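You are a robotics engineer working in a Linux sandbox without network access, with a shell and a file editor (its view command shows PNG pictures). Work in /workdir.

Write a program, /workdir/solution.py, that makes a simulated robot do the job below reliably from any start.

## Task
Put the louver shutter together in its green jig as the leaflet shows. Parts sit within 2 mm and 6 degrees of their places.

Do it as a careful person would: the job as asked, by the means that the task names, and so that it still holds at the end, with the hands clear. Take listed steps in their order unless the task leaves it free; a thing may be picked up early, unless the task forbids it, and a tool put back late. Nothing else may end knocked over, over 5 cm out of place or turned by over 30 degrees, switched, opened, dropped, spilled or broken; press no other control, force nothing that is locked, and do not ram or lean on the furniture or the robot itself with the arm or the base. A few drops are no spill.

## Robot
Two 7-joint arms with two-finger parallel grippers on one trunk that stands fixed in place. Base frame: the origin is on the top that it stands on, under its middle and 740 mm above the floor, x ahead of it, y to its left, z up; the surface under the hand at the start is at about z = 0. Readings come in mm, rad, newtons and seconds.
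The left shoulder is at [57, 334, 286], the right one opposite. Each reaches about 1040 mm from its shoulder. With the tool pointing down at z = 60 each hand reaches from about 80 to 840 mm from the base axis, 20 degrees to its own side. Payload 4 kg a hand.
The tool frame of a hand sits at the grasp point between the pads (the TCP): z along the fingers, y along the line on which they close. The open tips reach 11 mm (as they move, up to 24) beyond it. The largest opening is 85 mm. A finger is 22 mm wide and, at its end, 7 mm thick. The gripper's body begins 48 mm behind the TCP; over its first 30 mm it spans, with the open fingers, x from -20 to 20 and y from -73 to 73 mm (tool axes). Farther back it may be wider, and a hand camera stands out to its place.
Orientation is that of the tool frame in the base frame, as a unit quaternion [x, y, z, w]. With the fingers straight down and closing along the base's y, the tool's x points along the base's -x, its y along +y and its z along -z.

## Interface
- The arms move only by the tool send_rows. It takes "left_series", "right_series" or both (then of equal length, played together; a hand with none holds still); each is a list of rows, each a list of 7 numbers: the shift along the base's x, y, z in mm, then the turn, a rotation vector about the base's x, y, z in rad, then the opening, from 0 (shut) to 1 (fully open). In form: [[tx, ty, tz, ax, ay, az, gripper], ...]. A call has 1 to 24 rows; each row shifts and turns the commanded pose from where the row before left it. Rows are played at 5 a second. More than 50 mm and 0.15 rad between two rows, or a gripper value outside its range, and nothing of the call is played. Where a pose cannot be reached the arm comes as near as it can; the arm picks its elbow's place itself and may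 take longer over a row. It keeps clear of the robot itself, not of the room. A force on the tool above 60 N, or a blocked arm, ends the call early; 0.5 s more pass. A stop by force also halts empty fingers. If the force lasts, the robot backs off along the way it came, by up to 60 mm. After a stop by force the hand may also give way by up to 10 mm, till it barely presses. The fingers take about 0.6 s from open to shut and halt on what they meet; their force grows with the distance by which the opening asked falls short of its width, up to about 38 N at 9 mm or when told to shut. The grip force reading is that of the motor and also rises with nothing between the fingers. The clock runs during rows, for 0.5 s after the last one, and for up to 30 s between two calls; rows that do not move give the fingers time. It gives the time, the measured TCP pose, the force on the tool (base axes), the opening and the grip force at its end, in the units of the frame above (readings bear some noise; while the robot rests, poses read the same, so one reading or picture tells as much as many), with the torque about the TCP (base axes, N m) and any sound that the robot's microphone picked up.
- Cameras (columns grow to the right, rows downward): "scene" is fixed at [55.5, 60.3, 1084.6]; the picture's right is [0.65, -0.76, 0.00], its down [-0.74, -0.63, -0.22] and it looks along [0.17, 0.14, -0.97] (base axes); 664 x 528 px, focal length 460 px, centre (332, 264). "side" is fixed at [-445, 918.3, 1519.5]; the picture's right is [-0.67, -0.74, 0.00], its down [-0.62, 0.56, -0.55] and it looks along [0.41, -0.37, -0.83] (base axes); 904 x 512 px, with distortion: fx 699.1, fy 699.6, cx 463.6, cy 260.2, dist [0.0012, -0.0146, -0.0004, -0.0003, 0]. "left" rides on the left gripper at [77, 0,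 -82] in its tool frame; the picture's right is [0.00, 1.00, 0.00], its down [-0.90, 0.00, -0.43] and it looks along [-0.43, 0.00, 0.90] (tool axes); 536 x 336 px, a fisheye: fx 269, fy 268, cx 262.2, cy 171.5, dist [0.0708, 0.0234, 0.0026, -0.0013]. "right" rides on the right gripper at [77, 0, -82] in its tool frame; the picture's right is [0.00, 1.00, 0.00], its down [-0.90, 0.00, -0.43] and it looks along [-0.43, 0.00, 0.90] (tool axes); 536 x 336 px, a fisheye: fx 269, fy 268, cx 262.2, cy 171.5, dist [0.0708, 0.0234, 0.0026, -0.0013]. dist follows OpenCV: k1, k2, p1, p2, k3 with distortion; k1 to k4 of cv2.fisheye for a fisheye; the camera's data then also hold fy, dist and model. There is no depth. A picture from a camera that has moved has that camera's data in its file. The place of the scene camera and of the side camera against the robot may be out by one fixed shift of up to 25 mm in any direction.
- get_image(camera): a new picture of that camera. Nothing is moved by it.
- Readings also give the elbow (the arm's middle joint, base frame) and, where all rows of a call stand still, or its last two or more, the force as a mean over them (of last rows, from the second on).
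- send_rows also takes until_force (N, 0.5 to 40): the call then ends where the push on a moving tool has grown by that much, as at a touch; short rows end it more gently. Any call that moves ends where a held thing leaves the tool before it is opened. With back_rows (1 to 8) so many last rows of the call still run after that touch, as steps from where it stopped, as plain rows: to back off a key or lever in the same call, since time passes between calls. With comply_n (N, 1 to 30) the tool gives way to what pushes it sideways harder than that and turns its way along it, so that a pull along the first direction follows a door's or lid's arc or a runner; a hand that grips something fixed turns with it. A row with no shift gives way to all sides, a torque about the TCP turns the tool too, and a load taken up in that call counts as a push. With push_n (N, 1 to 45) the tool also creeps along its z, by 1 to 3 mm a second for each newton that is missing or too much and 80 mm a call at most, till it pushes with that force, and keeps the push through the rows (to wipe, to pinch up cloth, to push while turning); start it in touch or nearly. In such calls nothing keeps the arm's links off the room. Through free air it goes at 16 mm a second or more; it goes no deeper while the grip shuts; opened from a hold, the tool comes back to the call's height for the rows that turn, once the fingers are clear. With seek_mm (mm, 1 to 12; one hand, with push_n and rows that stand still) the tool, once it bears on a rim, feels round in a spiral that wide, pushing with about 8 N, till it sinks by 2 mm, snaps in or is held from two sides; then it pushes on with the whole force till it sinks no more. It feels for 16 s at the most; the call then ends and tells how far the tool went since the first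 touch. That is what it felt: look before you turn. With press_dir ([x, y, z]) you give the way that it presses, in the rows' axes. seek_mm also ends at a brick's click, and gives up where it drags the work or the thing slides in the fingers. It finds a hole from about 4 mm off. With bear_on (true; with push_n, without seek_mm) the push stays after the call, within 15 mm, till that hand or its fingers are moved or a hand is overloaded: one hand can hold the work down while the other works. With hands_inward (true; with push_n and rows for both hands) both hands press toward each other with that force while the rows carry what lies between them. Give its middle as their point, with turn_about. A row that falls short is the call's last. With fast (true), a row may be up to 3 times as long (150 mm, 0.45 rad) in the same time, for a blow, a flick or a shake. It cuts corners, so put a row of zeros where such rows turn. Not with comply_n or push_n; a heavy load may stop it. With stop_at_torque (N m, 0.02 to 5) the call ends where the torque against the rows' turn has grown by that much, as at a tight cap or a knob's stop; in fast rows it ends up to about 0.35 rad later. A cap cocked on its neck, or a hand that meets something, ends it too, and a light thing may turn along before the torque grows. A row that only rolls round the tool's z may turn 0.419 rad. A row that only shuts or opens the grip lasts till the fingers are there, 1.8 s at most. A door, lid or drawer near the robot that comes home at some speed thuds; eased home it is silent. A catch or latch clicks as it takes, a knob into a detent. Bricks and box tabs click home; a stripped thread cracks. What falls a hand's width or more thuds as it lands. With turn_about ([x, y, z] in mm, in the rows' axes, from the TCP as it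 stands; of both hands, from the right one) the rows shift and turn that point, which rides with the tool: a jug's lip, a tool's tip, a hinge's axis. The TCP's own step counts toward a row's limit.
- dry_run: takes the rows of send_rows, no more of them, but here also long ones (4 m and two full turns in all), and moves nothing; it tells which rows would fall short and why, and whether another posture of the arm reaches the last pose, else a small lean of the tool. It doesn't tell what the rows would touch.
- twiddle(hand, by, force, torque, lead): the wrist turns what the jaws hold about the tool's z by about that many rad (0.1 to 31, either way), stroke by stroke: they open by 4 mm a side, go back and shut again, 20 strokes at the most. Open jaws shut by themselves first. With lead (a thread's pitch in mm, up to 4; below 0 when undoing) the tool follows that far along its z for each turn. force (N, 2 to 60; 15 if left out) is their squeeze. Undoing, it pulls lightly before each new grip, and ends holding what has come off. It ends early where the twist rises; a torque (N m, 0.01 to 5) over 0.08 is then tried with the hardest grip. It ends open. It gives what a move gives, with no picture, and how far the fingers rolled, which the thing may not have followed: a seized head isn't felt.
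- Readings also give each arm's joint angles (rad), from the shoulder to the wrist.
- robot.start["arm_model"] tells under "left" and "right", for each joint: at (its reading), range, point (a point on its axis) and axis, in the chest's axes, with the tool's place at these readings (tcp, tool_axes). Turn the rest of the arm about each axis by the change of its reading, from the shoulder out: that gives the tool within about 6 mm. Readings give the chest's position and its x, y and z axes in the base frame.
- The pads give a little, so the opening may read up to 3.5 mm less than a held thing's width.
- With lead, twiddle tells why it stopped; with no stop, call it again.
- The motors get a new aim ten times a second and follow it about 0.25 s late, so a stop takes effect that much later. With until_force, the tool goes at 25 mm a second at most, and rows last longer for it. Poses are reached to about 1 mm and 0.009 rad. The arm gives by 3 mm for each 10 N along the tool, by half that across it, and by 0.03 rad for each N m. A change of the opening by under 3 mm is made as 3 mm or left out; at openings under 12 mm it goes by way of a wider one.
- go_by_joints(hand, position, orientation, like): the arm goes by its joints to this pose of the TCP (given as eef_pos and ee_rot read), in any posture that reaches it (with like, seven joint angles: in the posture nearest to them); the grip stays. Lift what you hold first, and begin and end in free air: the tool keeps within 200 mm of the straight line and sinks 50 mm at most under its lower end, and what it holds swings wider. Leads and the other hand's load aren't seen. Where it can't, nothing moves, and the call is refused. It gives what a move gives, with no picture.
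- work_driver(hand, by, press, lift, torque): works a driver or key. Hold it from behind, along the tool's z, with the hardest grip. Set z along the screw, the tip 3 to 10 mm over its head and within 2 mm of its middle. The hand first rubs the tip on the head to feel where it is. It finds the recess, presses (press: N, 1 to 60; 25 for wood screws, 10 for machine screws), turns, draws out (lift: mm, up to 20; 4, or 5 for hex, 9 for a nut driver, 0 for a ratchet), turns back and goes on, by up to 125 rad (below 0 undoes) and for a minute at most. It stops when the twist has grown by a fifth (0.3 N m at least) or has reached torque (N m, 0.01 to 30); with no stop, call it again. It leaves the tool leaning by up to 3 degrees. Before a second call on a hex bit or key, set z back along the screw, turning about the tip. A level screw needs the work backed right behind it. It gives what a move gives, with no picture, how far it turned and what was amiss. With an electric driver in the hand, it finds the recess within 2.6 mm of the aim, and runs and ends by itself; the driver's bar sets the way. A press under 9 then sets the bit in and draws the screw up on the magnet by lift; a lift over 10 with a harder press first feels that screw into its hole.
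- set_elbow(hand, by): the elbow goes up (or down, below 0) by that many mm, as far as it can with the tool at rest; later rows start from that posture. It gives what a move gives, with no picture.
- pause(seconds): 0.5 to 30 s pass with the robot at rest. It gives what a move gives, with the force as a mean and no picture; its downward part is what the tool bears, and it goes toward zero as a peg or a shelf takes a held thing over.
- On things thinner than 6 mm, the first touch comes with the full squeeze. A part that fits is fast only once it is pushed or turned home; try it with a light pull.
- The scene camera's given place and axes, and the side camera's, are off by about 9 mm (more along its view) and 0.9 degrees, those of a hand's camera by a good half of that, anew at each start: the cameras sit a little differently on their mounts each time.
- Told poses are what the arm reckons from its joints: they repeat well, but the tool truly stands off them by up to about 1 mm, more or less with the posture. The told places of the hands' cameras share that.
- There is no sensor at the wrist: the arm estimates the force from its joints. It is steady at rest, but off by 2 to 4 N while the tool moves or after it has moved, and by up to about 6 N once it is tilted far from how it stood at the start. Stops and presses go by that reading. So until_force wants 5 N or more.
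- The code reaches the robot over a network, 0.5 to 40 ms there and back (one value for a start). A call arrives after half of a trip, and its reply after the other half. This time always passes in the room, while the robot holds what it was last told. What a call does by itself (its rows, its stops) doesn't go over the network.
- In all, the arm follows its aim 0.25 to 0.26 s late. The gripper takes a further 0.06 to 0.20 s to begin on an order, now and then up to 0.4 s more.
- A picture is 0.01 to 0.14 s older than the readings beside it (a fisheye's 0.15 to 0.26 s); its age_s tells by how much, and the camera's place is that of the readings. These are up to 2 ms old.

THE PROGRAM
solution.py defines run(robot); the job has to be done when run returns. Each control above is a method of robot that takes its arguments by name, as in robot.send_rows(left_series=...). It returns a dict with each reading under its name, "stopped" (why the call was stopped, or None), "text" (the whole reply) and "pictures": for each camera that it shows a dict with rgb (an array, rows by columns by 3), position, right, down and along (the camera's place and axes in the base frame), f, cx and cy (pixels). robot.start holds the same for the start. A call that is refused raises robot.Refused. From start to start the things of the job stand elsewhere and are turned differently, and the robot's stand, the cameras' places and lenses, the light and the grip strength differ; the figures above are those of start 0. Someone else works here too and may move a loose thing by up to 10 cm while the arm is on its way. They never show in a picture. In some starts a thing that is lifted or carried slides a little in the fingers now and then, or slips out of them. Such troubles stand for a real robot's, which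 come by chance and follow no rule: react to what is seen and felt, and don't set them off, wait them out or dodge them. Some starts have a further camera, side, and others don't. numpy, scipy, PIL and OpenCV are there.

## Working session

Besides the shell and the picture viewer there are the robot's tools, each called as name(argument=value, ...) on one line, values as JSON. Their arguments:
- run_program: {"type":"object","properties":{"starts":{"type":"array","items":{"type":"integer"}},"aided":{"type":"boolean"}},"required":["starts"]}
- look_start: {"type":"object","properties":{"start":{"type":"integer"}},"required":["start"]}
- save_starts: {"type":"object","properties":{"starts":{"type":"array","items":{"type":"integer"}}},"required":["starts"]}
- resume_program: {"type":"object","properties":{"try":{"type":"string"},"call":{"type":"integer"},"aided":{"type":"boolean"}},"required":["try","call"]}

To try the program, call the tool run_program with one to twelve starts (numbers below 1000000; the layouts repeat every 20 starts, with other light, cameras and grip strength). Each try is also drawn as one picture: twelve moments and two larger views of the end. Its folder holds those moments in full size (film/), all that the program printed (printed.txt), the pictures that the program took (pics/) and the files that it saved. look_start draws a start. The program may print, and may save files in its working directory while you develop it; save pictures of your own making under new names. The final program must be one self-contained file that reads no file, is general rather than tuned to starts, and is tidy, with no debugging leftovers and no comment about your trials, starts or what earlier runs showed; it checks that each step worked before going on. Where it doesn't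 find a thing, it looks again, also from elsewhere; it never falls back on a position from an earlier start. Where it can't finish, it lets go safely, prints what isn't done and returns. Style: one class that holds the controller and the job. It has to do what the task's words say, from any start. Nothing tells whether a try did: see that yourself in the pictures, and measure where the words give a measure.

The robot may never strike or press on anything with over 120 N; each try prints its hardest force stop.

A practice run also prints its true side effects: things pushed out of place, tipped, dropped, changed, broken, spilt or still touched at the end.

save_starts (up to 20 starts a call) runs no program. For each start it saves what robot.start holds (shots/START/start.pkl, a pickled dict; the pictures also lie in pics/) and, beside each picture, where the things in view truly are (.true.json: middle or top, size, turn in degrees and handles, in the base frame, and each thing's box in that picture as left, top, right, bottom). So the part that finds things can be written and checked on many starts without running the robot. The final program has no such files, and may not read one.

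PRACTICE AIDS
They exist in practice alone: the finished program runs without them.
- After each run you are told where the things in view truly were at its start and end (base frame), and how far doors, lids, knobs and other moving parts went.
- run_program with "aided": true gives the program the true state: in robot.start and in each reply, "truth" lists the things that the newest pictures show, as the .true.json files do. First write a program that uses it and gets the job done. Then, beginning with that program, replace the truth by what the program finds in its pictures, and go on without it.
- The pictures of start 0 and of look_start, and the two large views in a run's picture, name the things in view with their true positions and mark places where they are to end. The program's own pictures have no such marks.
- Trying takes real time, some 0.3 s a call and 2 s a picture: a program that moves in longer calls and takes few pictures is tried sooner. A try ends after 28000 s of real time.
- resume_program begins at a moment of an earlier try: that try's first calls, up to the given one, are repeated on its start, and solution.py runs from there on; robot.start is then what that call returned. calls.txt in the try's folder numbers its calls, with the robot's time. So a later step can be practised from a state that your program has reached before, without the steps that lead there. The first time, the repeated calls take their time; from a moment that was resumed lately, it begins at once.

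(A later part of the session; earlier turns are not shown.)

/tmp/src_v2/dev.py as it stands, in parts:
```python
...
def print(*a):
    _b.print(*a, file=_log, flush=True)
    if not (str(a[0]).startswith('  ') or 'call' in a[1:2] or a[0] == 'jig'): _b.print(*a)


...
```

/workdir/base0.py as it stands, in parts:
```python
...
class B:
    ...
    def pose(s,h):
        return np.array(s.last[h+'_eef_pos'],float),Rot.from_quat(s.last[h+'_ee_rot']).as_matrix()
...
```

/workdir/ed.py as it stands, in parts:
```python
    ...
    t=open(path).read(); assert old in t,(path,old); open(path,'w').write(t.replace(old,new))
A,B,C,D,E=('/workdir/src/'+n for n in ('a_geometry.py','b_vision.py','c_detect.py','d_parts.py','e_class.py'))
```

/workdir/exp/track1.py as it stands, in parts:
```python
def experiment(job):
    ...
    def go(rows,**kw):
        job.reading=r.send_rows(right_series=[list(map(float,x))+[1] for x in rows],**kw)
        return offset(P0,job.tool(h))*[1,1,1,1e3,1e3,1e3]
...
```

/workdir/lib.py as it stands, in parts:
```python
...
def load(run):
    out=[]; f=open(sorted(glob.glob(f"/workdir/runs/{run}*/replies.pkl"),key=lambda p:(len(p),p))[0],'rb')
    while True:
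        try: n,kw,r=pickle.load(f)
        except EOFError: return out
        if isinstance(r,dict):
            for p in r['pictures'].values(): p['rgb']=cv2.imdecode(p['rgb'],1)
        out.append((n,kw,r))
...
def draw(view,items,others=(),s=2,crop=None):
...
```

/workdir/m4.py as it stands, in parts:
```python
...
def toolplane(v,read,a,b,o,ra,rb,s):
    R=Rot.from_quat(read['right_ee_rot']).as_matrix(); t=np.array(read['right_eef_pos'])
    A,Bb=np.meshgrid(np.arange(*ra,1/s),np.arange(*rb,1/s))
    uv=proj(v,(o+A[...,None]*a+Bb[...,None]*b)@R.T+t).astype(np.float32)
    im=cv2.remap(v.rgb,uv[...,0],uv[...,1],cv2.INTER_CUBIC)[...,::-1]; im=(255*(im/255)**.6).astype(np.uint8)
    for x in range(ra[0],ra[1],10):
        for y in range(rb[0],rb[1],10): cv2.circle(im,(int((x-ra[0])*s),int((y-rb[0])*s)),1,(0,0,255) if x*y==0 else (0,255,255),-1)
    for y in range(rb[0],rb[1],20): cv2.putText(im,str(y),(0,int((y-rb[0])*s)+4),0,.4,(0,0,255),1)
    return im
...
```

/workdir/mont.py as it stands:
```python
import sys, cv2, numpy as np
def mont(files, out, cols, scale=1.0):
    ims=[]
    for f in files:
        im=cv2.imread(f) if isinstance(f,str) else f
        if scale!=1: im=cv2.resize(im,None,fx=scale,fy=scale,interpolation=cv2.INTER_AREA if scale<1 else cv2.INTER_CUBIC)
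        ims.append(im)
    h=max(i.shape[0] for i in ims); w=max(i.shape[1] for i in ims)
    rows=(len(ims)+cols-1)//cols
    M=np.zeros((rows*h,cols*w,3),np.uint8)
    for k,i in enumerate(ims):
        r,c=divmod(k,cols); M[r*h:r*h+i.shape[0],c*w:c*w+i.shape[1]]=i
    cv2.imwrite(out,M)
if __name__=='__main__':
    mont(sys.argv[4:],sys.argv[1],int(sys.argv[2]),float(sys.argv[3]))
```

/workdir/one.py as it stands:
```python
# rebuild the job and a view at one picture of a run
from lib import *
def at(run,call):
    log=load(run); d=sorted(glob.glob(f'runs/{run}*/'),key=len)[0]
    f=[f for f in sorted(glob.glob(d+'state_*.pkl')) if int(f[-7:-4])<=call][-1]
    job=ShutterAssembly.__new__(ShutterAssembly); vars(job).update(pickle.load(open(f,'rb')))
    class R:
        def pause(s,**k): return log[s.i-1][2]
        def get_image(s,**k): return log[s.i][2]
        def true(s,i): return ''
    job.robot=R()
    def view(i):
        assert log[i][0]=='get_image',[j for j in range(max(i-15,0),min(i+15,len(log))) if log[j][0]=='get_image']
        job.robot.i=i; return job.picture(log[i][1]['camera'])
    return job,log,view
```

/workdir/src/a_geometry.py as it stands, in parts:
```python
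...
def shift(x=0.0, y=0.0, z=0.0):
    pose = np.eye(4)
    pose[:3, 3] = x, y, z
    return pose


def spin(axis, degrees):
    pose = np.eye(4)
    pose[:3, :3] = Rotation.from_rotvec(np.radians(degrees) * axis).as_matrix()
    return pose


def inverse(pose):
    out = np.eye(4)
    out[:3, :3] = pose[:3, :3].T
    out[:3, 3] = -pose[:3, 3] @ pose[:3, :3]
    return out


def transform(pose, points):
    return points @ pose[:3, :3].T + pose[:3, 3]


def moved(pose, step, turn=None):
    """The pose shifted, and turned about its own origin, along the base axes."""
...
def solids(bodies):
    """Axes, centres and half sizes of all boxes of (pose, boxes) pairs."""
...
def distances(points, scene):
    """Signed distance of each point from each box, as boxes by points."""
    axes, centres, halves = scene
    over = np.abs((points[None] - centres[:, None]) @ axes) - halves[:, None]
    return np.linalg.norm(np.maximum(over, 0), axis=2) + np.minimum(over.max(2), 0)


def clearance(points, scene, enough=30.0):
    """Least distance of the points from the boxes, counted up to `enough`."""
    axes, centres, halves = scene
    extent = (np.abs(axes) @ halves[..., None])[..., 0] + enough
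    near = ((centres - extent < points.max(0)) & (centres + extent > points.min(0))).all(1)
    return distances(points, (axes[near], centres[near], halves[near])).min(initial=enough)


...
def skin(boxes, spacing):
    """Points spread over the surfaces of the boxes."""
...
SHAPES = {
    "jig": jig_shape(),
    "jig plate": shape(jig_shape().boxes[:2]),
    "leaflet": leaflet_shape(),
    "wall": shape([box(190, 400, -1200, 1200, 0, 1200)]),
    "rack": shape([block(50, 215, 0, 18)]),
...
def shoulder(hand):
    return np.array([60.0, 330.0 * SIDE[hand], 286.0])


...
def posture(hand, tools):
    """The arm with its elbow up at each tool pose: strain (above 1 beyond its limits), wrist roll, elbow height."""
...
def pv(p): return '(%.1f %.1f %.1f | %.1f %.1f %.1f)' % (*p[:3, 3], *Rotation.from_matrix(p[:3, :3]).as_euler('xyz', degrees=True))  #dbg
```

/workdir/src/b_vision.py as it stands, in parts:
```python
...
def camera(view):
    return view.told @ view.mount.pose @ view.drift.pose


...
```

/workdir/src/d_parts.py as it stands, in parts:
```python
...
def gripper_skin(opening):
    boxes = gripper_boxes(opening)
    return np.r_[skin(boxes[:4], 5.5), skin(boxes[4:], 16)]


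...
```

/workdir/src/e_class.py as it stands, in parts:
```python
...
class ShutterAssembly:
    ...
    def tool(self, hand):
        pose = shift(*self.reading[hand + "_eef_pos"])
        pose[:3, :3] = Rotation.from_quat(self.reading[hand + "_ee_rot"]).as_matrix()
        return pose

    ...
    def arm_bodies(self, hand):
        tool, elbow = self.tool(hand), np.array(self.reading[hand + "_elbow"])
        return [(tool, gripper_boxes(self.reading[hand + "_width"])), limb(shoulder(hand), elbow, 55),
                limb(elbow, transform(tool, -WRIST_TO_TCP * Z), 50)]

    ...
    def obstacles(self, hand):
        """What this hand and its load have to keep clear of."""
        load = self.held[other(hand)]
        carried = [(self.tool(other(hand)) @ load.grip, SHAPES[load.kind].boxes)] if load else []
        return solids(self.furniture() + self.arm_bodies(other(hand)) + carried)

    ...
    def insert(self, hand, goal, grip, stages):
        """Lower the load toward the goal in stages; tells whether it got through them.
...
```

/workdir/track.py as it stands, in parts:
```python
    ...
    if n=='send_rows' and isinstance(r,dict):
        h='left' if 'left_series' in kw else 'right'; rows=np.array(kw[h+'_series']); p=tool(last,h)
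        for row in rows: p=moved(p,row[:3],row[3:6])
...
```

```bash
cd /workdir; cat > /tmp/q.py <<'EOF'
import sys; sys.path.insert(0,'/workdir')
from one import *
log=load('024_start0')
for i in range(712,730):
    n,kw,r=log[i]
    rows=np.array(kw.get('right_series') or kw.get('left_series') or [[0]*7])
    print(i,n,list(kw)[:1],len(rows),rows.sum(0)[:6].round(2),r.get('right_eef_pos'),r.get('right_elbow'),np.degrees(r.get('right_joint angles',[0])).round(), r['text'][:230].split('t:')[0].replace('\n',' '))
print(log[717][2]['text'])
job,log,view=at('024_start0',718)
for c in (716,717,718,724):
  job.reading=log[c][2]
  for nm,b in zip(('tool','upper','fore'),job.arm_bodies('left')):
    pts=transform(job.tool('right'),gripper_skin(0.)); print(c,nm,clearance(pts,solids([b]),100))
  a=np.linspace(shoulder('left'),job.reading['left_elbow'],100); w=transform(job.tool('right'),np.outer(np.linspace(-350,-100,50),Z))
  print('axis distance',np.linalg.norm(a[:,None]-w,axis=2).min())
EOF
python3 /tmp/q.py; grep -l dry_run runs/*/calls.txt | head
```

```text
712 send_rows ['right_series'] 2 [ 6.3   7.2   0.   -0.01  0.   -0.  ] [162.7, 346.6, 98.9] [117.1, 19.0, 513.0] [  82.   57.   15.   56.  -29.   64. -107.] 
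713 send_rows ['right_series'] 2 [0.  0.  0.9 0.  0.  0. ] [163.0, 346.7, 100.7] [117.0, 18.9, 514.1] [  82.   57.   15.   56.  -29.   64. -107.] 
714 send_rows ['right_series'] 2 [ 0.   0.  -0.9  0.   0.   0. ] [163.0, 346.6, 99.2] [117.0, 19.0, 512.9] [  82.   57.   15.   56.  -29.   64. -107.] 
715 send_rows ['right_series'] 20 [  0.     0.01 -25.77   0.     0.     0.  ] [162.6, 346.8, 73.3] [118.9, 25.8, 503.3] [  81.   59.   15.   57.  -30.   61. -106.] 
716 send_rows ['right_series'] 3 [0. 0. 0. 0. 0. 0.] [162.6, 346.9, 73.2] [118.9, 25.8, 503.3] [  81.   59.   15.   57.  -30.   61. -106.] 
717 send_rows ['right_series'] 3 [-0.   -0.01 33.    0.    0.    0.  ] [162.5, 346.8, 105.9] [117.1, 17.1, 515.9] [  82.   57.   15.   55.  -29.   65. -107.] 
718 send_rows ['right_series'] 2 [-3.82  4.93 -8.75 -0.18 -0.19 -0.  ] [161.4, 348.3, 103.8] [103.9, 26.1, 504.9] [  84.   58.   17.   51.  -26.   68. -111.] 
719 send_rows ['left_series'] 1 [0. 0. 0. 0. 0. 0.] [161.4, 348.3, 104.0] [103.9, 26.1, 504.9] [  84.   58.   17.   51.  -26.   68. -111.] 
720 send_rows ['right_series'] 1 [0. 0. 0. 0. 0. 0.] [161.4, 348.3, 104.0] [103.9, 26.1, 504.9] [  84.   58.   17.   51.  -26.   68. -111.] 
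721 send_rows ['right_series'] 7 [ 0.    0.   96.    0.14 -0.22  0.27] [165.5, 346.0, 107.3] [103.9, 23.8, 508.9] [  84.   58.   18.   52.  -26.   68. -111.] 
722 send_rows ['left_series'] 1 [0. 0. 0. 0. 0. 0.] [165.1, 346.1, 107.8] [103.9, 23.8, 508.9] [  84.   58.   18.   52.  -26.   68. -111.] 
723 send_rows ['right_series'] 1 [0. 0. 0. 0. 0. 0.] [165.1, 346.1, 107.7] [103.9, 23.8, 508.9] [  84.   58.   18.   52.  -26.   68. -111.] 
724 send_rows ['right_series'] 6 [ 0.4  -0.1  92.3   0.14 -0.21  0.26] [169.5, 343.1, 112.2] [104.0, 21.1, 514.1] [  84.   57.   18.   53.  -25.   68. -110.] 
725 send_rows ['left_series'] 1 [0. 0. 0. 0. 0. 0.] [169.5, 343.1, 111.7] [104.0, 21.1, 514.1] [  84.   57.   18.   53.  -25.   68. -110.] 
726 send_rows ['right_series'] 1 [0. 0. 0. 0. 0. 0.] [169.5, 343.1, 111.8] [104.0, 21.1, 514.1] [  84.   57.   18.   53.  -25.   68. -110.] 
727 send_rows ['right_series'] 4 [ 0.    0.   88.2  -0.12 -0.13  0.27] [169.5, 343.1, 111.8] [104.0, 21.1, 514.1] [  84.   57.   18.   53.  -25.   68. -110.] 
728 send_rows ['left_series'] 1 [0. 0. 0. 0. 0. 0.] [169.5, 343.1, 111.8] [104.0, 21.1, 514.1] [  84.   57.   18.   53.  -25.   68. -110.] 
729 send_rows ['right_series'] 1 [0. 0. 0. 0. 0. 0.] [169.5, 343.1, 111.8] [104.0, 21.1, 514.1] [  84.   57.   18.   53.  -25.   68. -110.] 
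t: 1311.6
left_eef_pos: [419.5, 579.3, 319.4]
left_ee_rot: [0.985, 0.172, 0.001, 0.003]
left_ft_force: [-1.4, -0.1, -1.1]
left_torque: [0.04, -0.15, 0.05]
left_width: 50.4
left_grip_force: 0.1
left_joint angles: [-0.143, 0.346, 0.675, 1.461, -0.22, 1.414, 0.48]
left_elbow: [204.1, 357.8, 679.9]
right_eef_pos: [162.5, 346.8, 105.9]
right_ee_rot: [0.916, -0.38, -0.12, -0.045]
right_ft_force: [2.0, -1.1, -0.7]
right_torque: [0.34, 0.29, -0.04]
right_width: 19.6
right_grip_force: 0.0
right_joint angles: [1.424, 0.988, 0.267, 0.965, -0.499, 1.134, -1.876]
right_elbow: [117.1, 17.1, 515.9]
right joints allow a turn about the tool's z of: [0.175, -1.745]
chest position: [-0.0, -0.0, 285.8]
chest axes: [[1.0, 0.0, 0.0], [0.0, 1.0, 0.0], [0.0, 0.0, 1.0]]
716 tool 100.0
716 upper 4.038602896271058
716 fore 100.0
axis distance 126.93597591079754
717 tool 100.0
717 upper -2.3719114117956224
717 fore 100.0
axis distance 117.86371906902366
718 tool 100.0
718 upper -20.0653388039919
718 fore 100.0
axis distance 92.16891264024757
724 tool 100.0
724 upper -16.3811422461009
724 fore 100.0
axis distance 95.55505008465065
runs/004_start3/calls.txt
```

```bash
cd /workdir; cut -c1-230 runs/024_start0/log.txt | grep -A8 "rail 1 call 567"; cat > /tmp/q.py <<'EOF'
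import sys; sys.path.insert(0,'/workdir')
from one import *
job,log,view=at('024_start0',575)
for i in range(567,582): print(i,log[i][0],str(log[i][2].get('left_eef_pos')),log[i][2].get('right_eef_pos'),np.degrees(log[i][2].get('left_joint angles',[0])).round(),log[i][2].get('stopped'))
job.reading=log[577][2]
it=min([i for i in job.loose if i.kind=='rail'],key=lambda i:-i.pose[0,3])
H='left'
job.loose.remove(it); job.held[H]=it; job.opening[H]=0; it.width=40
it.grip=inverse(shift(-9.2,0,19.1)@spin(Z,180)@spin(Y,24)@spin(X,180)); print(pv(job.tool(H)@it.grip))
pts=np.r_[gripper_skin(0.),transform(it.grip,skin(SHAPES[it.kind].boxes,9))]
sc=job.obstacles(H)
print(pv(job.fixtures[1].pose))
for h in (0,20,40,60,100,200):
    p=transform(moved(job.tool(H),h*Z),pts); d=distances(p,sc); b=d.min(1).argmin(); print(h,d.min(),sc[1][b],sc[2][b],p[d[b].argmin()], posture(H,moved(job.tool(H),h*Z)))
EOF
python3 /tmp/q.py
```

```text
rail 1 call 567 left cost 1.5 0.1 grip (-9.2 0.0 19.1 | 180.0 24.0 180.0) 50  cpu 0.5
  look 0.86 (520.6 -81.1 14.0 | -0.0 -0.0 10.7) moved [-0.2 -1.1  0. ] true-est [-0.5  0.2 -0. ] tilt 0
  gripped 40.0 37.7 [0.2, -2.7, 2.5] (0.5 -0.3 -0.6 | 0.2 0.0 0.1)
  in hand 0.89 (0.6 0.2 0.6 | -0.0 -0.1 0.2) 40.0 true-est [-0.1 -0.3 -0.7] tilt 0
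rail 1 call 582 left cost 1.5 0.1 grip (-9.2 -0.0 19.1 | 180.0 24.0 180.0) 50  cpu 0.6
  look 0.82 (520.9 -81.9 14.2 | -0.2 -0.1 10.7) moved [ 0.8 -0.2  0. ] true-est [ 0.1 -0.2 -0.2] tilt 0
  gripped 40.0 37.9 [-0.5, 0.2, 1.1] (0.6 -0.3 0.6 | 0.0 0.1 0.1)
  in hand 0.89 (0.4 0.0 1.6 | -0.1 -0.1 0.0) 40.0 true-est [-0.9  0.4 -0.6] tilt 0
rail 1 call 595 left cost 1.5 0.1 grip (-9.2 0.0 19.1 | 180.0 24.0 180.0) 50  cpu 0.5
567 get_image None None [0.] None
568 send_rows [421.2, 50.5, 105.0] [420.4, -580.5, 319.8] [41. 40. -1. 90.  7. 61. 24.] None
569 send_rows [513.6, -79.8, 78.5] [420.4, -580.4, 319.7] [ 45.  48. -14.  84.  46.  47.  84.] None
570 pause [513.6, -79.7, 78.3] [420.4, -580.5, 319.8] [ 45.  48. -14.  84.  46.  47.  84.] None
571 get_image None None [0.] None
572 send_rows [512.5, -82.2, 78.9] [420.4, -580.5, 319.8] [ 45.  49. -14.  84.  46.  47.  84.] None
573 send_rows [511.4, -83.1, 80.1] [420.4, -580.5, 319.8] [ 45.  48. -14.  84.  46.  47.  84.] None
574 send_rows [510.8, -83.2, 32.5] [420.4, -580.5, 319.8] [ 46.  53. -12.  85.  49.  42.  80.] None
575 send_rows [510.9, -83.3, 33.4] [420.4, -580.5, 319.8] [ 46.  53. -12.  85.  49.  42.  80.] None
576 send_rows [510.3, -83.7, 84.5] [420.4, -580.5, 319.8] [ 45.  48. -14.  83.  46.  48.  85.] None
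577 pause [510.5, -83.6, 84.2] [420.4, -580.5, 319.8] [ 45.  48. -14.  83.  46.  48.  85.] None
578 get_image None None [0.] None
579 send_rows [510.7, -83.7, 52.3] [420.4, -580.5, 319.8] [ 46.  51. -12.  84.  47.  44.  82.] None
580 send_rows [511.3, -84.0, 33.5] [420.4, -580.5, 319.8] [ 47.  53. -11.  85.  48.  42.  81.] None
581 send_rows [510.9, -83.7, 31.7] [420.4, -580.5, 319.8] [ 47.  53. -11.  85.  48.  42.  81.] None
(519.5 -82.0 65.1 | -0.1 0.0 10.5)
(426.1 258.0 6.0 | 0.0 30.0 4.6)
0 -0.48773142303764416 [721.12   0.   600.  ] [ 105. 1200.  600.] [616.6  -84.26  65.12] namespace(strain=array([0.]), roll=array([93.27]), elbow=array([573.43]))
20 -0.48773142303764416 [721.12   0.   600.  ] [ 105. 1200.  600.] [616.6  -84.26  85.12] namespace(strain=array([0.]), roll=array([95.22]), elbow=array([582.68]))
40 -0.48773142303764416 [721.12   0.   600.  ] [ 105. 1200.  600.] [616.6  -84.26 105.12] namespace(strain=array([0.]), roll=array([97.07]), elbow=array([591.18]))
60 -0.48773142303764416 [721.12   0.   600.  ] [ 105. 1200.  600.] [616.6  -84.26 125.12] namespace(strain=array([0.]), roll=array([98.84]), elbow=array([598.93]))
100 -0.48773142303764416 [721.12   0.   600.  ] [ 105. 1200.  600.] [616.6  -84.26 165.12] namespace(strain=array([0.]), roll=array([102.16]), elbow=array([612.25]))
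200 -0.48773142303764416 [721.12   0.   600.  ] [ 105. 1200.  600.] [616.6  -84.26 265.12] namespace(strain=array([0.]), roll=array([109.46]), elbow=array([633.42]))
```

```bash
cd /workdir; ls shots/*/pics/*side.png | wc -l; python3 mont.py /tmp/m.png 3 0.55 $(ls shots/*/pics/*side.png | head -12)
```

```text
60
```

View /tmp/m.png

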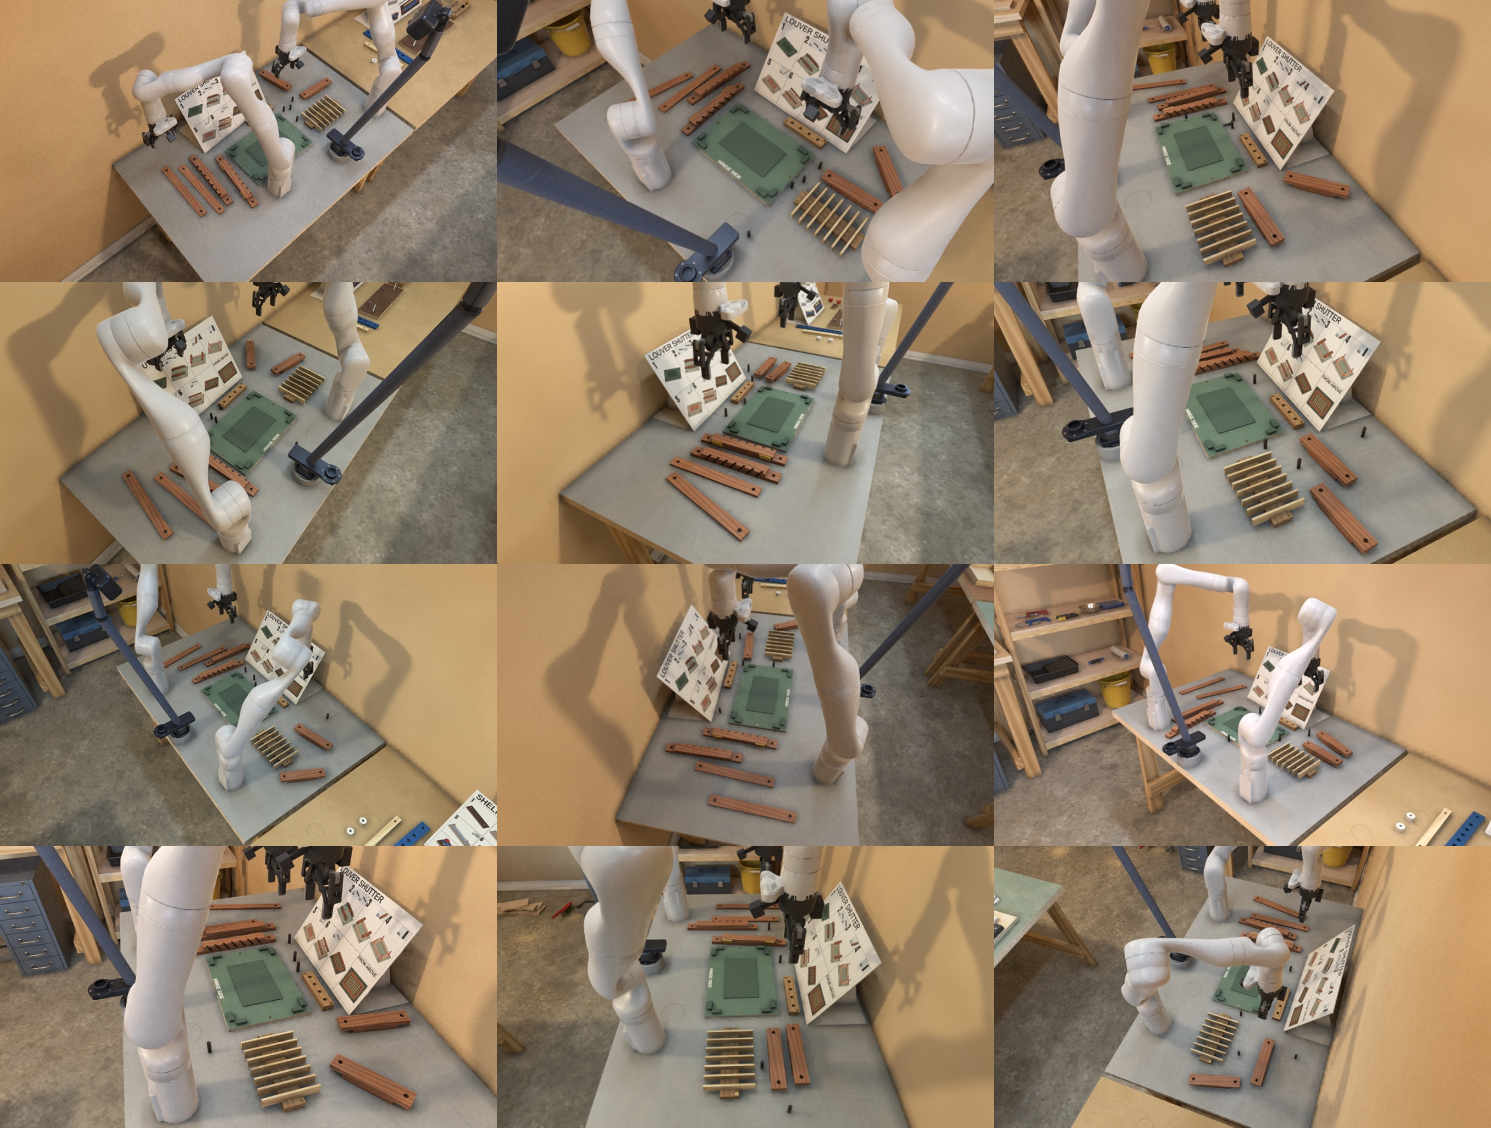

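```bash
cd /workdir; cut -c1-250 runs/024_start12/log.txt | grep -A26 "peg 4 call" | head -40;  cut -c1-250 runs/024_start4/log.txt | grep -A32 "peg 4 call" | head -50; cut -c1-250 runs/024_start10/log.txt | grep -A12 "peg 4 call" | head -40; python3 - <<'EOF'
import sys; sys.path.insert(0,'/workdir')
from one import *
job,log,view=at('024_start12',267)
idx=[i for i in range(250,292) if log[i][0]=='get_image']; print(idx)
for f in job.fixtures: print(f.kind,pv(f.pose))
for i in range(255,268): print(i,log[i][0],log[i][2].get('left_eef_pos'),log[i][2].get('left_width'),log[i][2].get('left_ft_force'),log[i][2].get('stopped'),[t['centre'] for t in log[i][2].get('truth',[]) if 'peg' in t['name'] and t['centre'][2]<10])
ims=[draw(view(i),[],[],s=1) for i in idx[:6]]
cv2.imwrite('/tmp/a.png',np.vstack([np.hstack(ims[:3]),np.hstack(ims[3:6])]))
EOF
```

```text
peg 4 call 258 left cost 22.4 0.3 grip (-19.8 -6.1 -3.5 | -90.0 30.0 -90.0) 46.408965343808674 MEET (410.0 -280.0 85.0 | 29.8 30.0 -120.2)(0.0 16.2 28.6 | 180.0 30.0 90.0) cpu 12.6
  look 0.71 (468.4 184.3 4.9 | 0.4 90.0 122.6) moved [-1.3 -0.5 -0. ] true-est [-0.1 -0.8  0.3] tilt 90
  gripped 23.5 26.1 [5.7, 0.7, 1.1] (3.2 -0.1 -0.6 | 0.2 0.5 1.4)
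peg 4: the fingers did not get the peg
MISHAP at call 267 left (474.6 184.6 78.0 | 179.9 0.2 2.1) {'peg'}
  elbow 10 [ 38.  25.  27.  98. -12.  61. -98.] [ 0.4  0.3  0.2 -0.   0.  -0. ]
   seen peg (343.9 -63.5 4.9 | 0.8 90.0 0.0) [0.52]
  found peg (473.4 186.4 4.9 | -141.9 90.0 0.0) 0.84 True
  found peg (325.3 -20.8 4.9 | -91.1 90.0 0.0) 0.8 False
peg 4: there is no way to take hold of the peg
MISHAP at call 279 left (474.9 184.8 200.1 | -179.9 -0.1 90.4) {'peg'}
  found peg (325.1 -21.5 4.9 | 5.2 90.0 94.4) 0.85 True
peg 4: there is no way to take hold of the peg
MISHAP at call 291 left (475.0 184.7 199.0 | 180.0 -0.2 91.0) {'peg'}
  stray peg [655, 82, 50, 9] [(0.44, '(433.5 148.6 15.7 | -161.5 86.5 108.2)'), (0.41, '(433.9 133.6 15.9 | 166.2 86.1 74.6)')]
  stray peg [1049, 69, 34, 26, 25, 13, 10, 10] [(0.38, '(285.6 -65.8 35.4 | -7.7 52.7 38.4)'), (0.35, '(293.7 -58.6 42.6 | -44.8 14.2 38.4)')]
  elbow 10 [-27.  20.  38.  83. -12.  81.  20.] [-0.3  0.   0.5  0.  -0.  -0. ]
  stray peg [1156, 93, 89, 86, 50, 37, 30, 28, 28, 17] [(0.43, '(353.5 -63.6 38.0 | 80.8 39.5 92.7)'), (0.37, '(339.7 -182.6 35.9 | 21.3 27.9 -8.7)')]
peg 4: no peg is to be seen
MISHAP at call 341 right (329.8 -680.2 320.1 | -179.9 0.1 -45.2) {'peg'}
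  elbow 56 [-33.  25.  29.  97. -14.  61. -96.] [-0.4 -0.9  0.   0.  -0.   0. ]
  stray peg [1160, 11] [(0.07, '(477.5 -664.6 5.3 | 177.7 40.1 -172.7)'), (-0.1, '(460.1 -666.6 30.3 | 156.5 18.9 127.4)')]
  stray peg [1160, 11] [(0.07, '(477.5 -664.6 5.3 | 177.7 40.1 -172.7)'), (-0.1, '(460.1 -666.6 30.3 | 156.5 18.9 127.4)')]
  elbow 11 [ 40.  25. -25.  74.  10.  83. -94.] [ 0.6  0.3 -0.4 -0.  -0.  -0. ]
   seen peg (693.0 -384.5 4.8 | -178.7 90.0 -177.7) [0.53]
  stray peg [831, 591, 288, 166, 148, 110, 70, 36, 25, 23] [(0.34, '(416.1 90.2 22.7 | 0.9 0.4 0.6)'), (0.27, '(428.8 187.6 16.5 | 5.3 86.8 -83.2)')]
peg 4: no peg is to be seen
peg 4 call 232 right cost 16.1 0.7 grip (-21.2 0.0 16.0 | 180.0 -90.0 0.0) 19.7 MEET (410.0 -280.0 85.0 | -180.0 30.0 90.0)(-0.0 -0.0 -26.4 | 0.0 0.0 180.0) cpu 3.0
  look 0.83 (430.0 164.6 4.9 | -180.0 90.0 180.0) moved [-0.5 -0.5 -0. ] true-est [-0.1  0.4 -0. ] tilt 90
  gripped 9.6 41.0 [-1.5, -0.8, 0.7] (0.3 0.2 0.0 | -0.0 -0.2 0.0)
  in hand 0.65 (-0.8 0.0 -0.3 | 0.1 -1.2 0.0) 9.6 true-est [ 1. -0.  0.] tilt 149
  elbow 21 [ 43.  44. -13.  83. -21.  31.  56.] [-0.26 -0.35  1.31  0.    0.   -0.  ]
  look 0.86 (409.5 -279.4 83.7 | 179.8 30.0 90.0) moved [-0.5  0.4 -0.8] true-est [-0.7  0.5  0.1] tilt 149
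  gripped 9.9 40.9 [0.1, -1.3, -1.0] (0.5 -0.3 -0.3 | 0.1 0.3 -0.0)
   [260] stopped in row 11 (left hand): the held thing left the tool; the commanded pose is now the
peg 4: the left hand did not get through: stopped in row 11 (left hand): the held thing left the tool; the commanded pose is now the measured one
MISHAP at call 260 left (357.7 -26.1 98.1 | 179.8 -1.6 -75.6) {'peg'}
  elbow 20 [ 68.  28.  27.  93. -14.  62. -98.] [ 0.3  0.3 -0.4  0.  -0.   0. ]
   seen peg (281.0 -157.3 4.8 | 179.8 90.0 179.4) [0.68]
  found peg (374.4 -101.5 4.9 | -0.8 90.0 102.7) 0.93 True
  found peg (203.2 -186.8 4.9 | -179.9 90.0 -179.7) 0.84 False
peg 4 call 273 left cost 16.2 0.7 grip (-21.2 0.0 16.0 | 0.0 90.0 0.0) 19.7 MEET (410.0 -280.0 85.0 | -180.0 60.0 -90.0)(0.0 -0.0 -26.4 | -0.0 0.0 0.0) cpu 2.0
  look 0.92 (374.3 -101.1 4.8 | -1.6 90.0 101.5) moved [-0.1  0.5 -0. ] true-est [-0.2 -0.5 -1.1] tilt 90
  gripped 9.6 41.0 [0.1, -3.0, 0.0] (0.5 -0.3 0.7 | -0.1 -0.3 0.3)
  elbow 19 [ 43.  49. -14.  82. -18.  27.  54.] [-0.4   0.02  0.4  -0.   -0.    0.  ]
  in hand 0.91 (-1.2 0.3 0.4 | 0.1 1.2 0.0) 9.6 true-est [ 0.6 -0.5 -0.8] tilt 120
  look 0.69 (409.8 -279.9 86.8 | -179.7 59.3 -89.7) moved [ 0.3 -0.9  0.7] true-est [ 0.7 -0.2  0.3] tilt 120
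  gripped 9.6 40.6 [1.0, 0.2, -3.3] (0.1 -0.1 0.1 | -0.1 -0.5 0.2)
  in hand 0.81 (-0.1 0.4 -0.0 | 0.1 0.6 -0.0) 9.6 true-est [ 0.5 -1.   0. ] tilt 180
  insert (0.1 -0.4 36.6 | 0.0 0.1 -0.0) -> (-0.2 0.0 12.4 | 0.0 0.1 -0.0) [-0.5, 0.1, 0.5]
  press -0.5 [-2.7, -2.1, 20.0] true-est [ 1.  -0.5 -0. ] tilt 177
slat 1 call 315 left cost 0.4 0.1 grip (3.8 -0.0 25.8 | 180.0 9.0 -0.0) 15.6  cpu 0.1
  look 0.89 (251.9 -125.7 22.1 | -0.0 -0.0 -0.2) moved [ 0.4  0.4 -0. ] true-est [ 0.1 -0.3 -0.1] tilt 90
  gripped 6.1 39.6 [0.1, -0.8, 0.6] (-0.6 0.0 -0.2 | -0.1 -0.2 0.2)
  in hand 0.69 (0.6 0.0 0.1 | -0.7 -0.6 -0.0) 6.1 true-est [-0.3  0.3 -0.1] tilt 50
  insert (-2.7 -0.6 46.8 | 0.2 6.0 0.0) -> (-2.8 0.4 29.0 | 0.2 6.0 0.0) [0.0, -1.1, 0.5]
  insert (1.2 -0.1 28.6 | -0.1 3.1 -0.1) -> (1.0 0.4 22.6 | -0.1 3.1 -0.1) [0.4, -2.0, 1.6]
  insert (-0.2 0.1 22.6 | 0.2 0.2 0.2) -> (0.4 0.7 9.0 | 0.2 0.2 0.2) [0.3, -2.0, 0.2]
  in hand 0.77 (0.7 -0.1 1.0 | 0.2 -0.4 0.0) 6.1 true-est [-1.1  0.3 -1.5] tilt 49
  confirm 0.81 (-0.1 -0.4 -2.1 | -0.8 -0.1 -0.1) [ 0.3 -2.2] true-est [0.  0.2 2.3] tilt 50
slat 2 call 347 left cost 0.1 0.1 grip (3.8 -0.0 25.8 | 180.0 9.0 -0.0) 15.6  cpu 0.1
  look 0.86 (251.7 -154.1 22.1 | -0.0 -0.0 0.0) moved [ 0.3  0.2 -0. ] true-est [ 0.3  0.1 -0.1] tilt 90
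  gripped 6.1 39.2 [-0.7, -1.3, 0.2] (-0.4 -0.5 -0.1 | 0.0 0.3 0.1)
  in hand 0.67 (0.3 0.3 0.0 | -0.3 0.4 -0.1) 6.1 true-est [ 0.4 -1.  -0.1] tilt 50
  insert (-3.2 -0.5 46.6 | 0.3 6.1 -0.1) -> (-2.9 -0.1 28.9 | 0.5 5.9 0.2) [0.0, -0.1, 3.2]
  insert (0.7 0.8 29.7 | 0.1 2.8 -0.1) -> (0.1 0.4 21.9 | 0.1 2.8 -0.1) [-0.7, -0.7, 1.0]
  insert (0.1 -0.1 21.8 | -0.1 -0.2 -0.2) -> (0.1 -0.2 9.5 | -0.1 -0.2 -0.2) [-0.5, 1.0, 0.6]
  in hand 0.76 (0.3 0.1 -0.5 | 0.2 -0.3 0.2) 6.1 true-est [ 0.7 -0.1  0.4] tilt 50
  confirm 0.81 (-0.1 -0.3 -0.6 | -0.8 -0.1 -0.2) [ 0.5 -0.6] true-est [1.  0.2 0.8] tilt 50
slat 3 call 378 left cost 0.1 0.1 grip (3.8 0.0 25.8 | 180.0 9.0 -0.0) 15.6  cpu 0.1
  look 0.87 (251.7 -182.2 22.1 | -0.0 -0.0 0.1) moved [ 0.2  0.1 -0. ] true-est [ 0.3  0.2 -0.1] tilt 90
  gripped 6.1 39.5 [-0.8, -1.6, 1.8] (-0.2 -0.2 0.3 | -0.2 -0.2 0.1)
  in hand 0.7 (0.2 0.3 -0.4 | -0.1 -0.5 -0.1) 6.1 true-est [0.3 0.  0.9] tilt 50
  insert (-2.6 -0.8 45.9 | -0.1 6.0 0.1) -> (-3.3 -0.6 28.4 | 0.0 5.9 0.3) [-0.9, 1.2, 2.4]
peg 4 call 239 left cost 16.1 0.7 grip (-21.2 0.0 16.0 | 180.0 -90.0 0.0) 19.7 MEET (410.0 280.0 85.0 | 180.0 30.0 -90.0)(0.0 -0.0 -26.4 | 0.0 -0.0 -90.0) cpu 3.5
  look 0.89 (483.0 101.9 4.9 | 178.3 90.0 177.2) moved [-0.8 -0.3 -0. ] true-est [-0.1  1.1 -0. ] tilt 90
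  gripped 9.8 42.4 [-0.1, 1.1, 1.0] (-0.4 0.5 0.6 | -0.0 -0.1 -0.5)
  in hand 0.54 (-3.4 -0.1 -0.2 | 0.9 2.5 -0.0) 9.8 true-est [2.4 0.3 0.1] tilt 149
  look 0.76 (410.5 279.5 84.8 | -179.1 30.4 -90.1) moved [ 0.2 -3.6 -2.4] true-est [-1.9  0.5 -0.3] tilt 149
  gripped 9.8 41.7 [-1.5, 2.0, 3.6] (0.4 -0.5 0.3 | 0.2 -0.3 0.1)
  in hand 0.69 (0.9 0.5 -0.3 | 0.1 -0.1 -0.0) 9.8 true-est [-0.8 -0.4 -0.3] tilt 179
  insert (0.4 -0.5 36.3 | 0.4 -0.2 0.0) -> (-0.0 -0.3 11.6 | 0.4 -0.2 0.0) [-1.6, -1.2, 1.5]
  press -1.0 [-3.1, -3.7, 21.5] true-est [-1.2 -0.2  0. ] tilt 177
slat 1 call 273 right cost 0.4 0.1 grip (8.3 0.0 26.6 | 180.0 20.0 -0.0) 15.6  cpu 0.1
  look 0.85 (302.7 -227.4 22.1 | 0.0 -0.0 -0.1) moved [ 0.1 -0.3 -0. ] true-est [-0.7  1.4 -0.1] tilt 90
  gripped 5.9 40.2 [-0.9, 2.7, 0.6] (-0.2 -0.5 0.5 | -0.0 -0.2 -0.1)
  in hand 0.78 (-1.0 -0.2 -0.4 | 0.4 0.4 -0.3) 5.9 true-est [0.4 1.  0.5] tilt 49
[261, 272, 275, 279, 285, 288, 291]
jig (337.5 220.0 12.0 | 0.0 -0.0 0.0)
leaflet (551.5 220.0 6.0 | 0.0 30.0 0.0)
wall (551.5 0.0 0.0 | 0.0 0.0 0.0)
rack (302.6 -109.4 -0.0 | -0.0 0.0 0.6)
peg block (508.2 129.8 0.1 | -0.0 -0.0 -0.0)
255 send_rows [416.0, 350.1, 96.9] 0.0 [0.1, -0.3, 0.9] None [[469.0, 185.0, 5.0]]
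256 send_rows [415.9, 350.0, 96.9] 0.0 [0.5, -0.1, 0.8] None [[469.0, 185.0, 5.0]]
257 send_rows [417.7, 350.0, 76.7] 0.0 [-3.6, 0.2, 24.8] None [[469.0, 185.0, 5.0]]
258 send_rows [416.2, 350.2, 96.6] 0.0 [0.8, -0.5, -0.4] None [[469.0, 185.0, 5.0]]
259 send_rows [476.5, 184.3, 77.3] 67.2 [-0.8, 0.2, 0.1] None [[469.0, 185.0, 5.0]]
260 pause [476.4, 184.8, 77.6] 67.2 [-0.4, 0.9, 0.3] None [[469.0, 185.0, 5.0]]
261 get_image None None None None [[469.0, 185.0, 5.0]]
262 send_rows [476.3, 184.8, 77.5] 47.3 [0.1, 0.3, 1.6] None [[469.0, 185.0, 5.0]]
263 send_rows [475.0, 184.3, 77.5] 47.3 [0.2, 0.8, 0.6] None [[469.0, 185.0, 5.0]]
264 send_rows [475.0, 184.7, 24.6] 47.3 [0.5, 0.1, 1.6] None [[469.0, 185.0, 5.0]]
265 send_rows [478.6, 184.8, 25.3] 23.5 [5.7, 0.7, 1.1] None [[473.0, 187.0, 6.0]]
266 send_rows [478.5, 184.6, 25.1] 46.1 [-1.6, 0.2, 0.0] None [[473.0, 187.0, 5.0]]
267 send_rows [474.6, 184.6, 78.0] 46.1 [-0.3, -0.5, 0.1] None [[473.0, 187.0, 5.0]]
```

View /tmp/a.png

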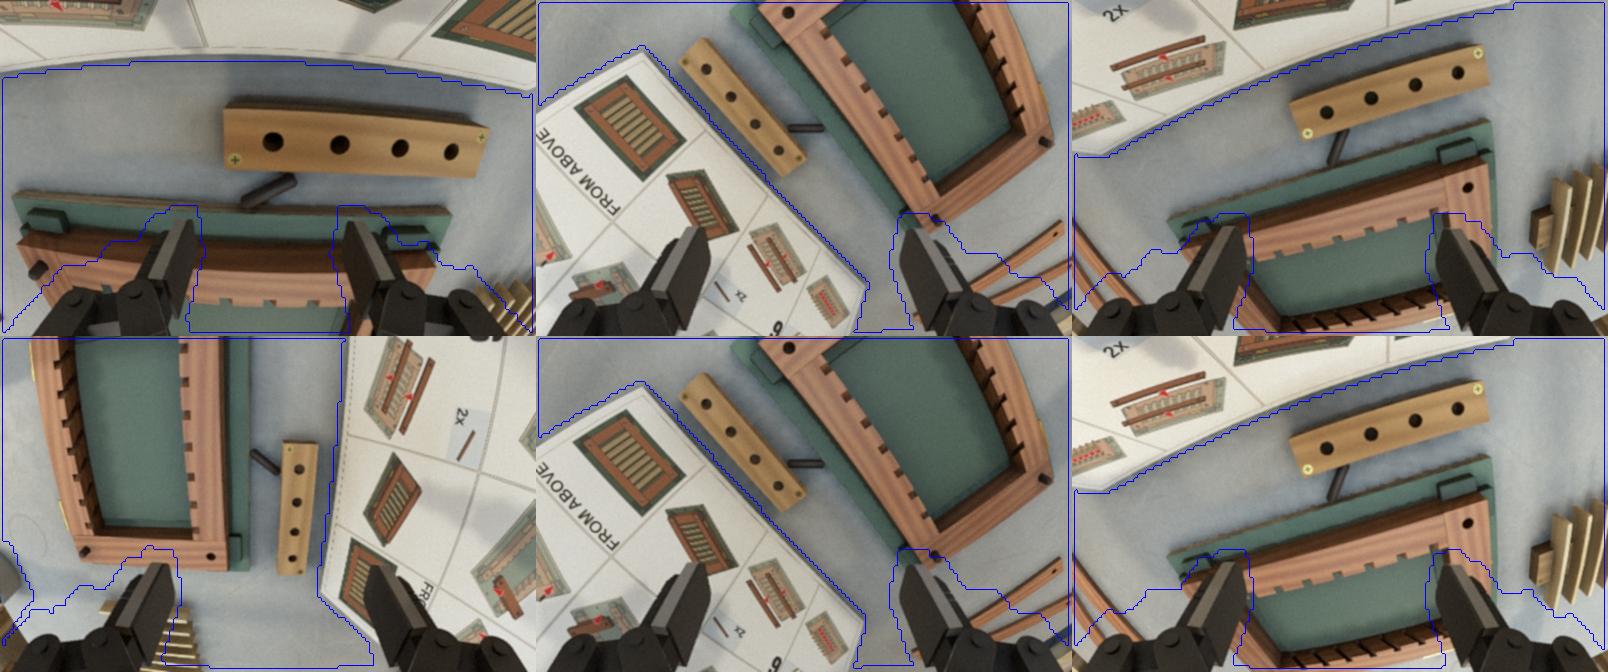

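```bash
cd /workdir; python3 - <<'EOF'
import sys; sys.path.insert(0,'/workdir')
from one import *
job,log,view=at('024_start0',514)
idx=[i for i in range(495,515) if log[i][0]=='get_image']; print(idx)
ims=[draw(view(i),[],[],s=1) for i in idx[-3:]]
v=view(idx[-1]); print(camera(v)[:3,3])
cv2.imwrite('/tmp/a.png',np.hstack(ims))
EOF
grep -B12 -A1 "confirm 0.0" runs/024_start0/log.txt | cut -c1-200
```

```text
[498, 509, 514]
[155.78 299.29 187.97]
  in hand 0.68 (-0.0 0.1 -0.2 | -0.0 0.4 0.3) 34.1 true-est [ 0.5 -0.5 -5.5] tilt 1
  aside (262.2 271.5 30.0 | 0.0 0.0 -89.9) 1.0 13
   [483] stopped in row 11 (right hand): the force on the tool changed by as much as was asked; the
hinge stile call 485 right cost 1.0 0.0 grip (4.8 0.0 14.8 | -180.0 -12.0 -180.0) 44  cpu 0.1
  look 0.62 (261.4 271.9 30.0 | 0.0 0.0 -90.0) moved [-0.8  0.4 -0. ] true-est [ 0.9  0.2 -0. ] tilt 0
  gripped 34.1 37.9 [-0.8, -2.6, 2.6] (-0.4 -0.5 0.6 | 0.3 0.0 0.2)
  in hand 0.0 (0.0 0.0 0.0 | -0.0 0.0 0.0) 34.1 true-est [ 0.5 -0.5 -0.7] tilt 0
  in hand 0.0 (0.0 0.0 0.0 | 0.0 0.0 0.0) 34.1 true-est [ 0.5 -0.5 -0.7] tilt 0
  insert (-0.1 2.0 14.5 | -0.2 -0.0 0.0) -> (0.3 2.0 5.3 | -0.2 -0.0 0.0) [0.8, 0.5, -0.1]
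  insert (-0.1 0.4 2.5 | 0.1 -0.1 -0.0) -> (-0.1 0.3 2.4 | 0.2 0.1 -0.0) [-2.4, -8.0, 20.0]
  in hand 0.0 (0.0 0.0 0.0 | -0.0 0.0 0.0) 34.1 true-est [ 0.5 -1.  -0.3] tilt 1
  in hand 0.0 (0.0 0.0 0.0 | 0.0 0.0 -0.0) 34.1 true-est [ 0.5 -1.  -0.3] tilt 1
  confirm 0.0 (0.0 0.0 0.0 | 0.0 0.0 0.0) [0.1 0. ] true-est [ 1.3 -0.9  0. ] tilt 0
hinge stile: it is not in its place
```

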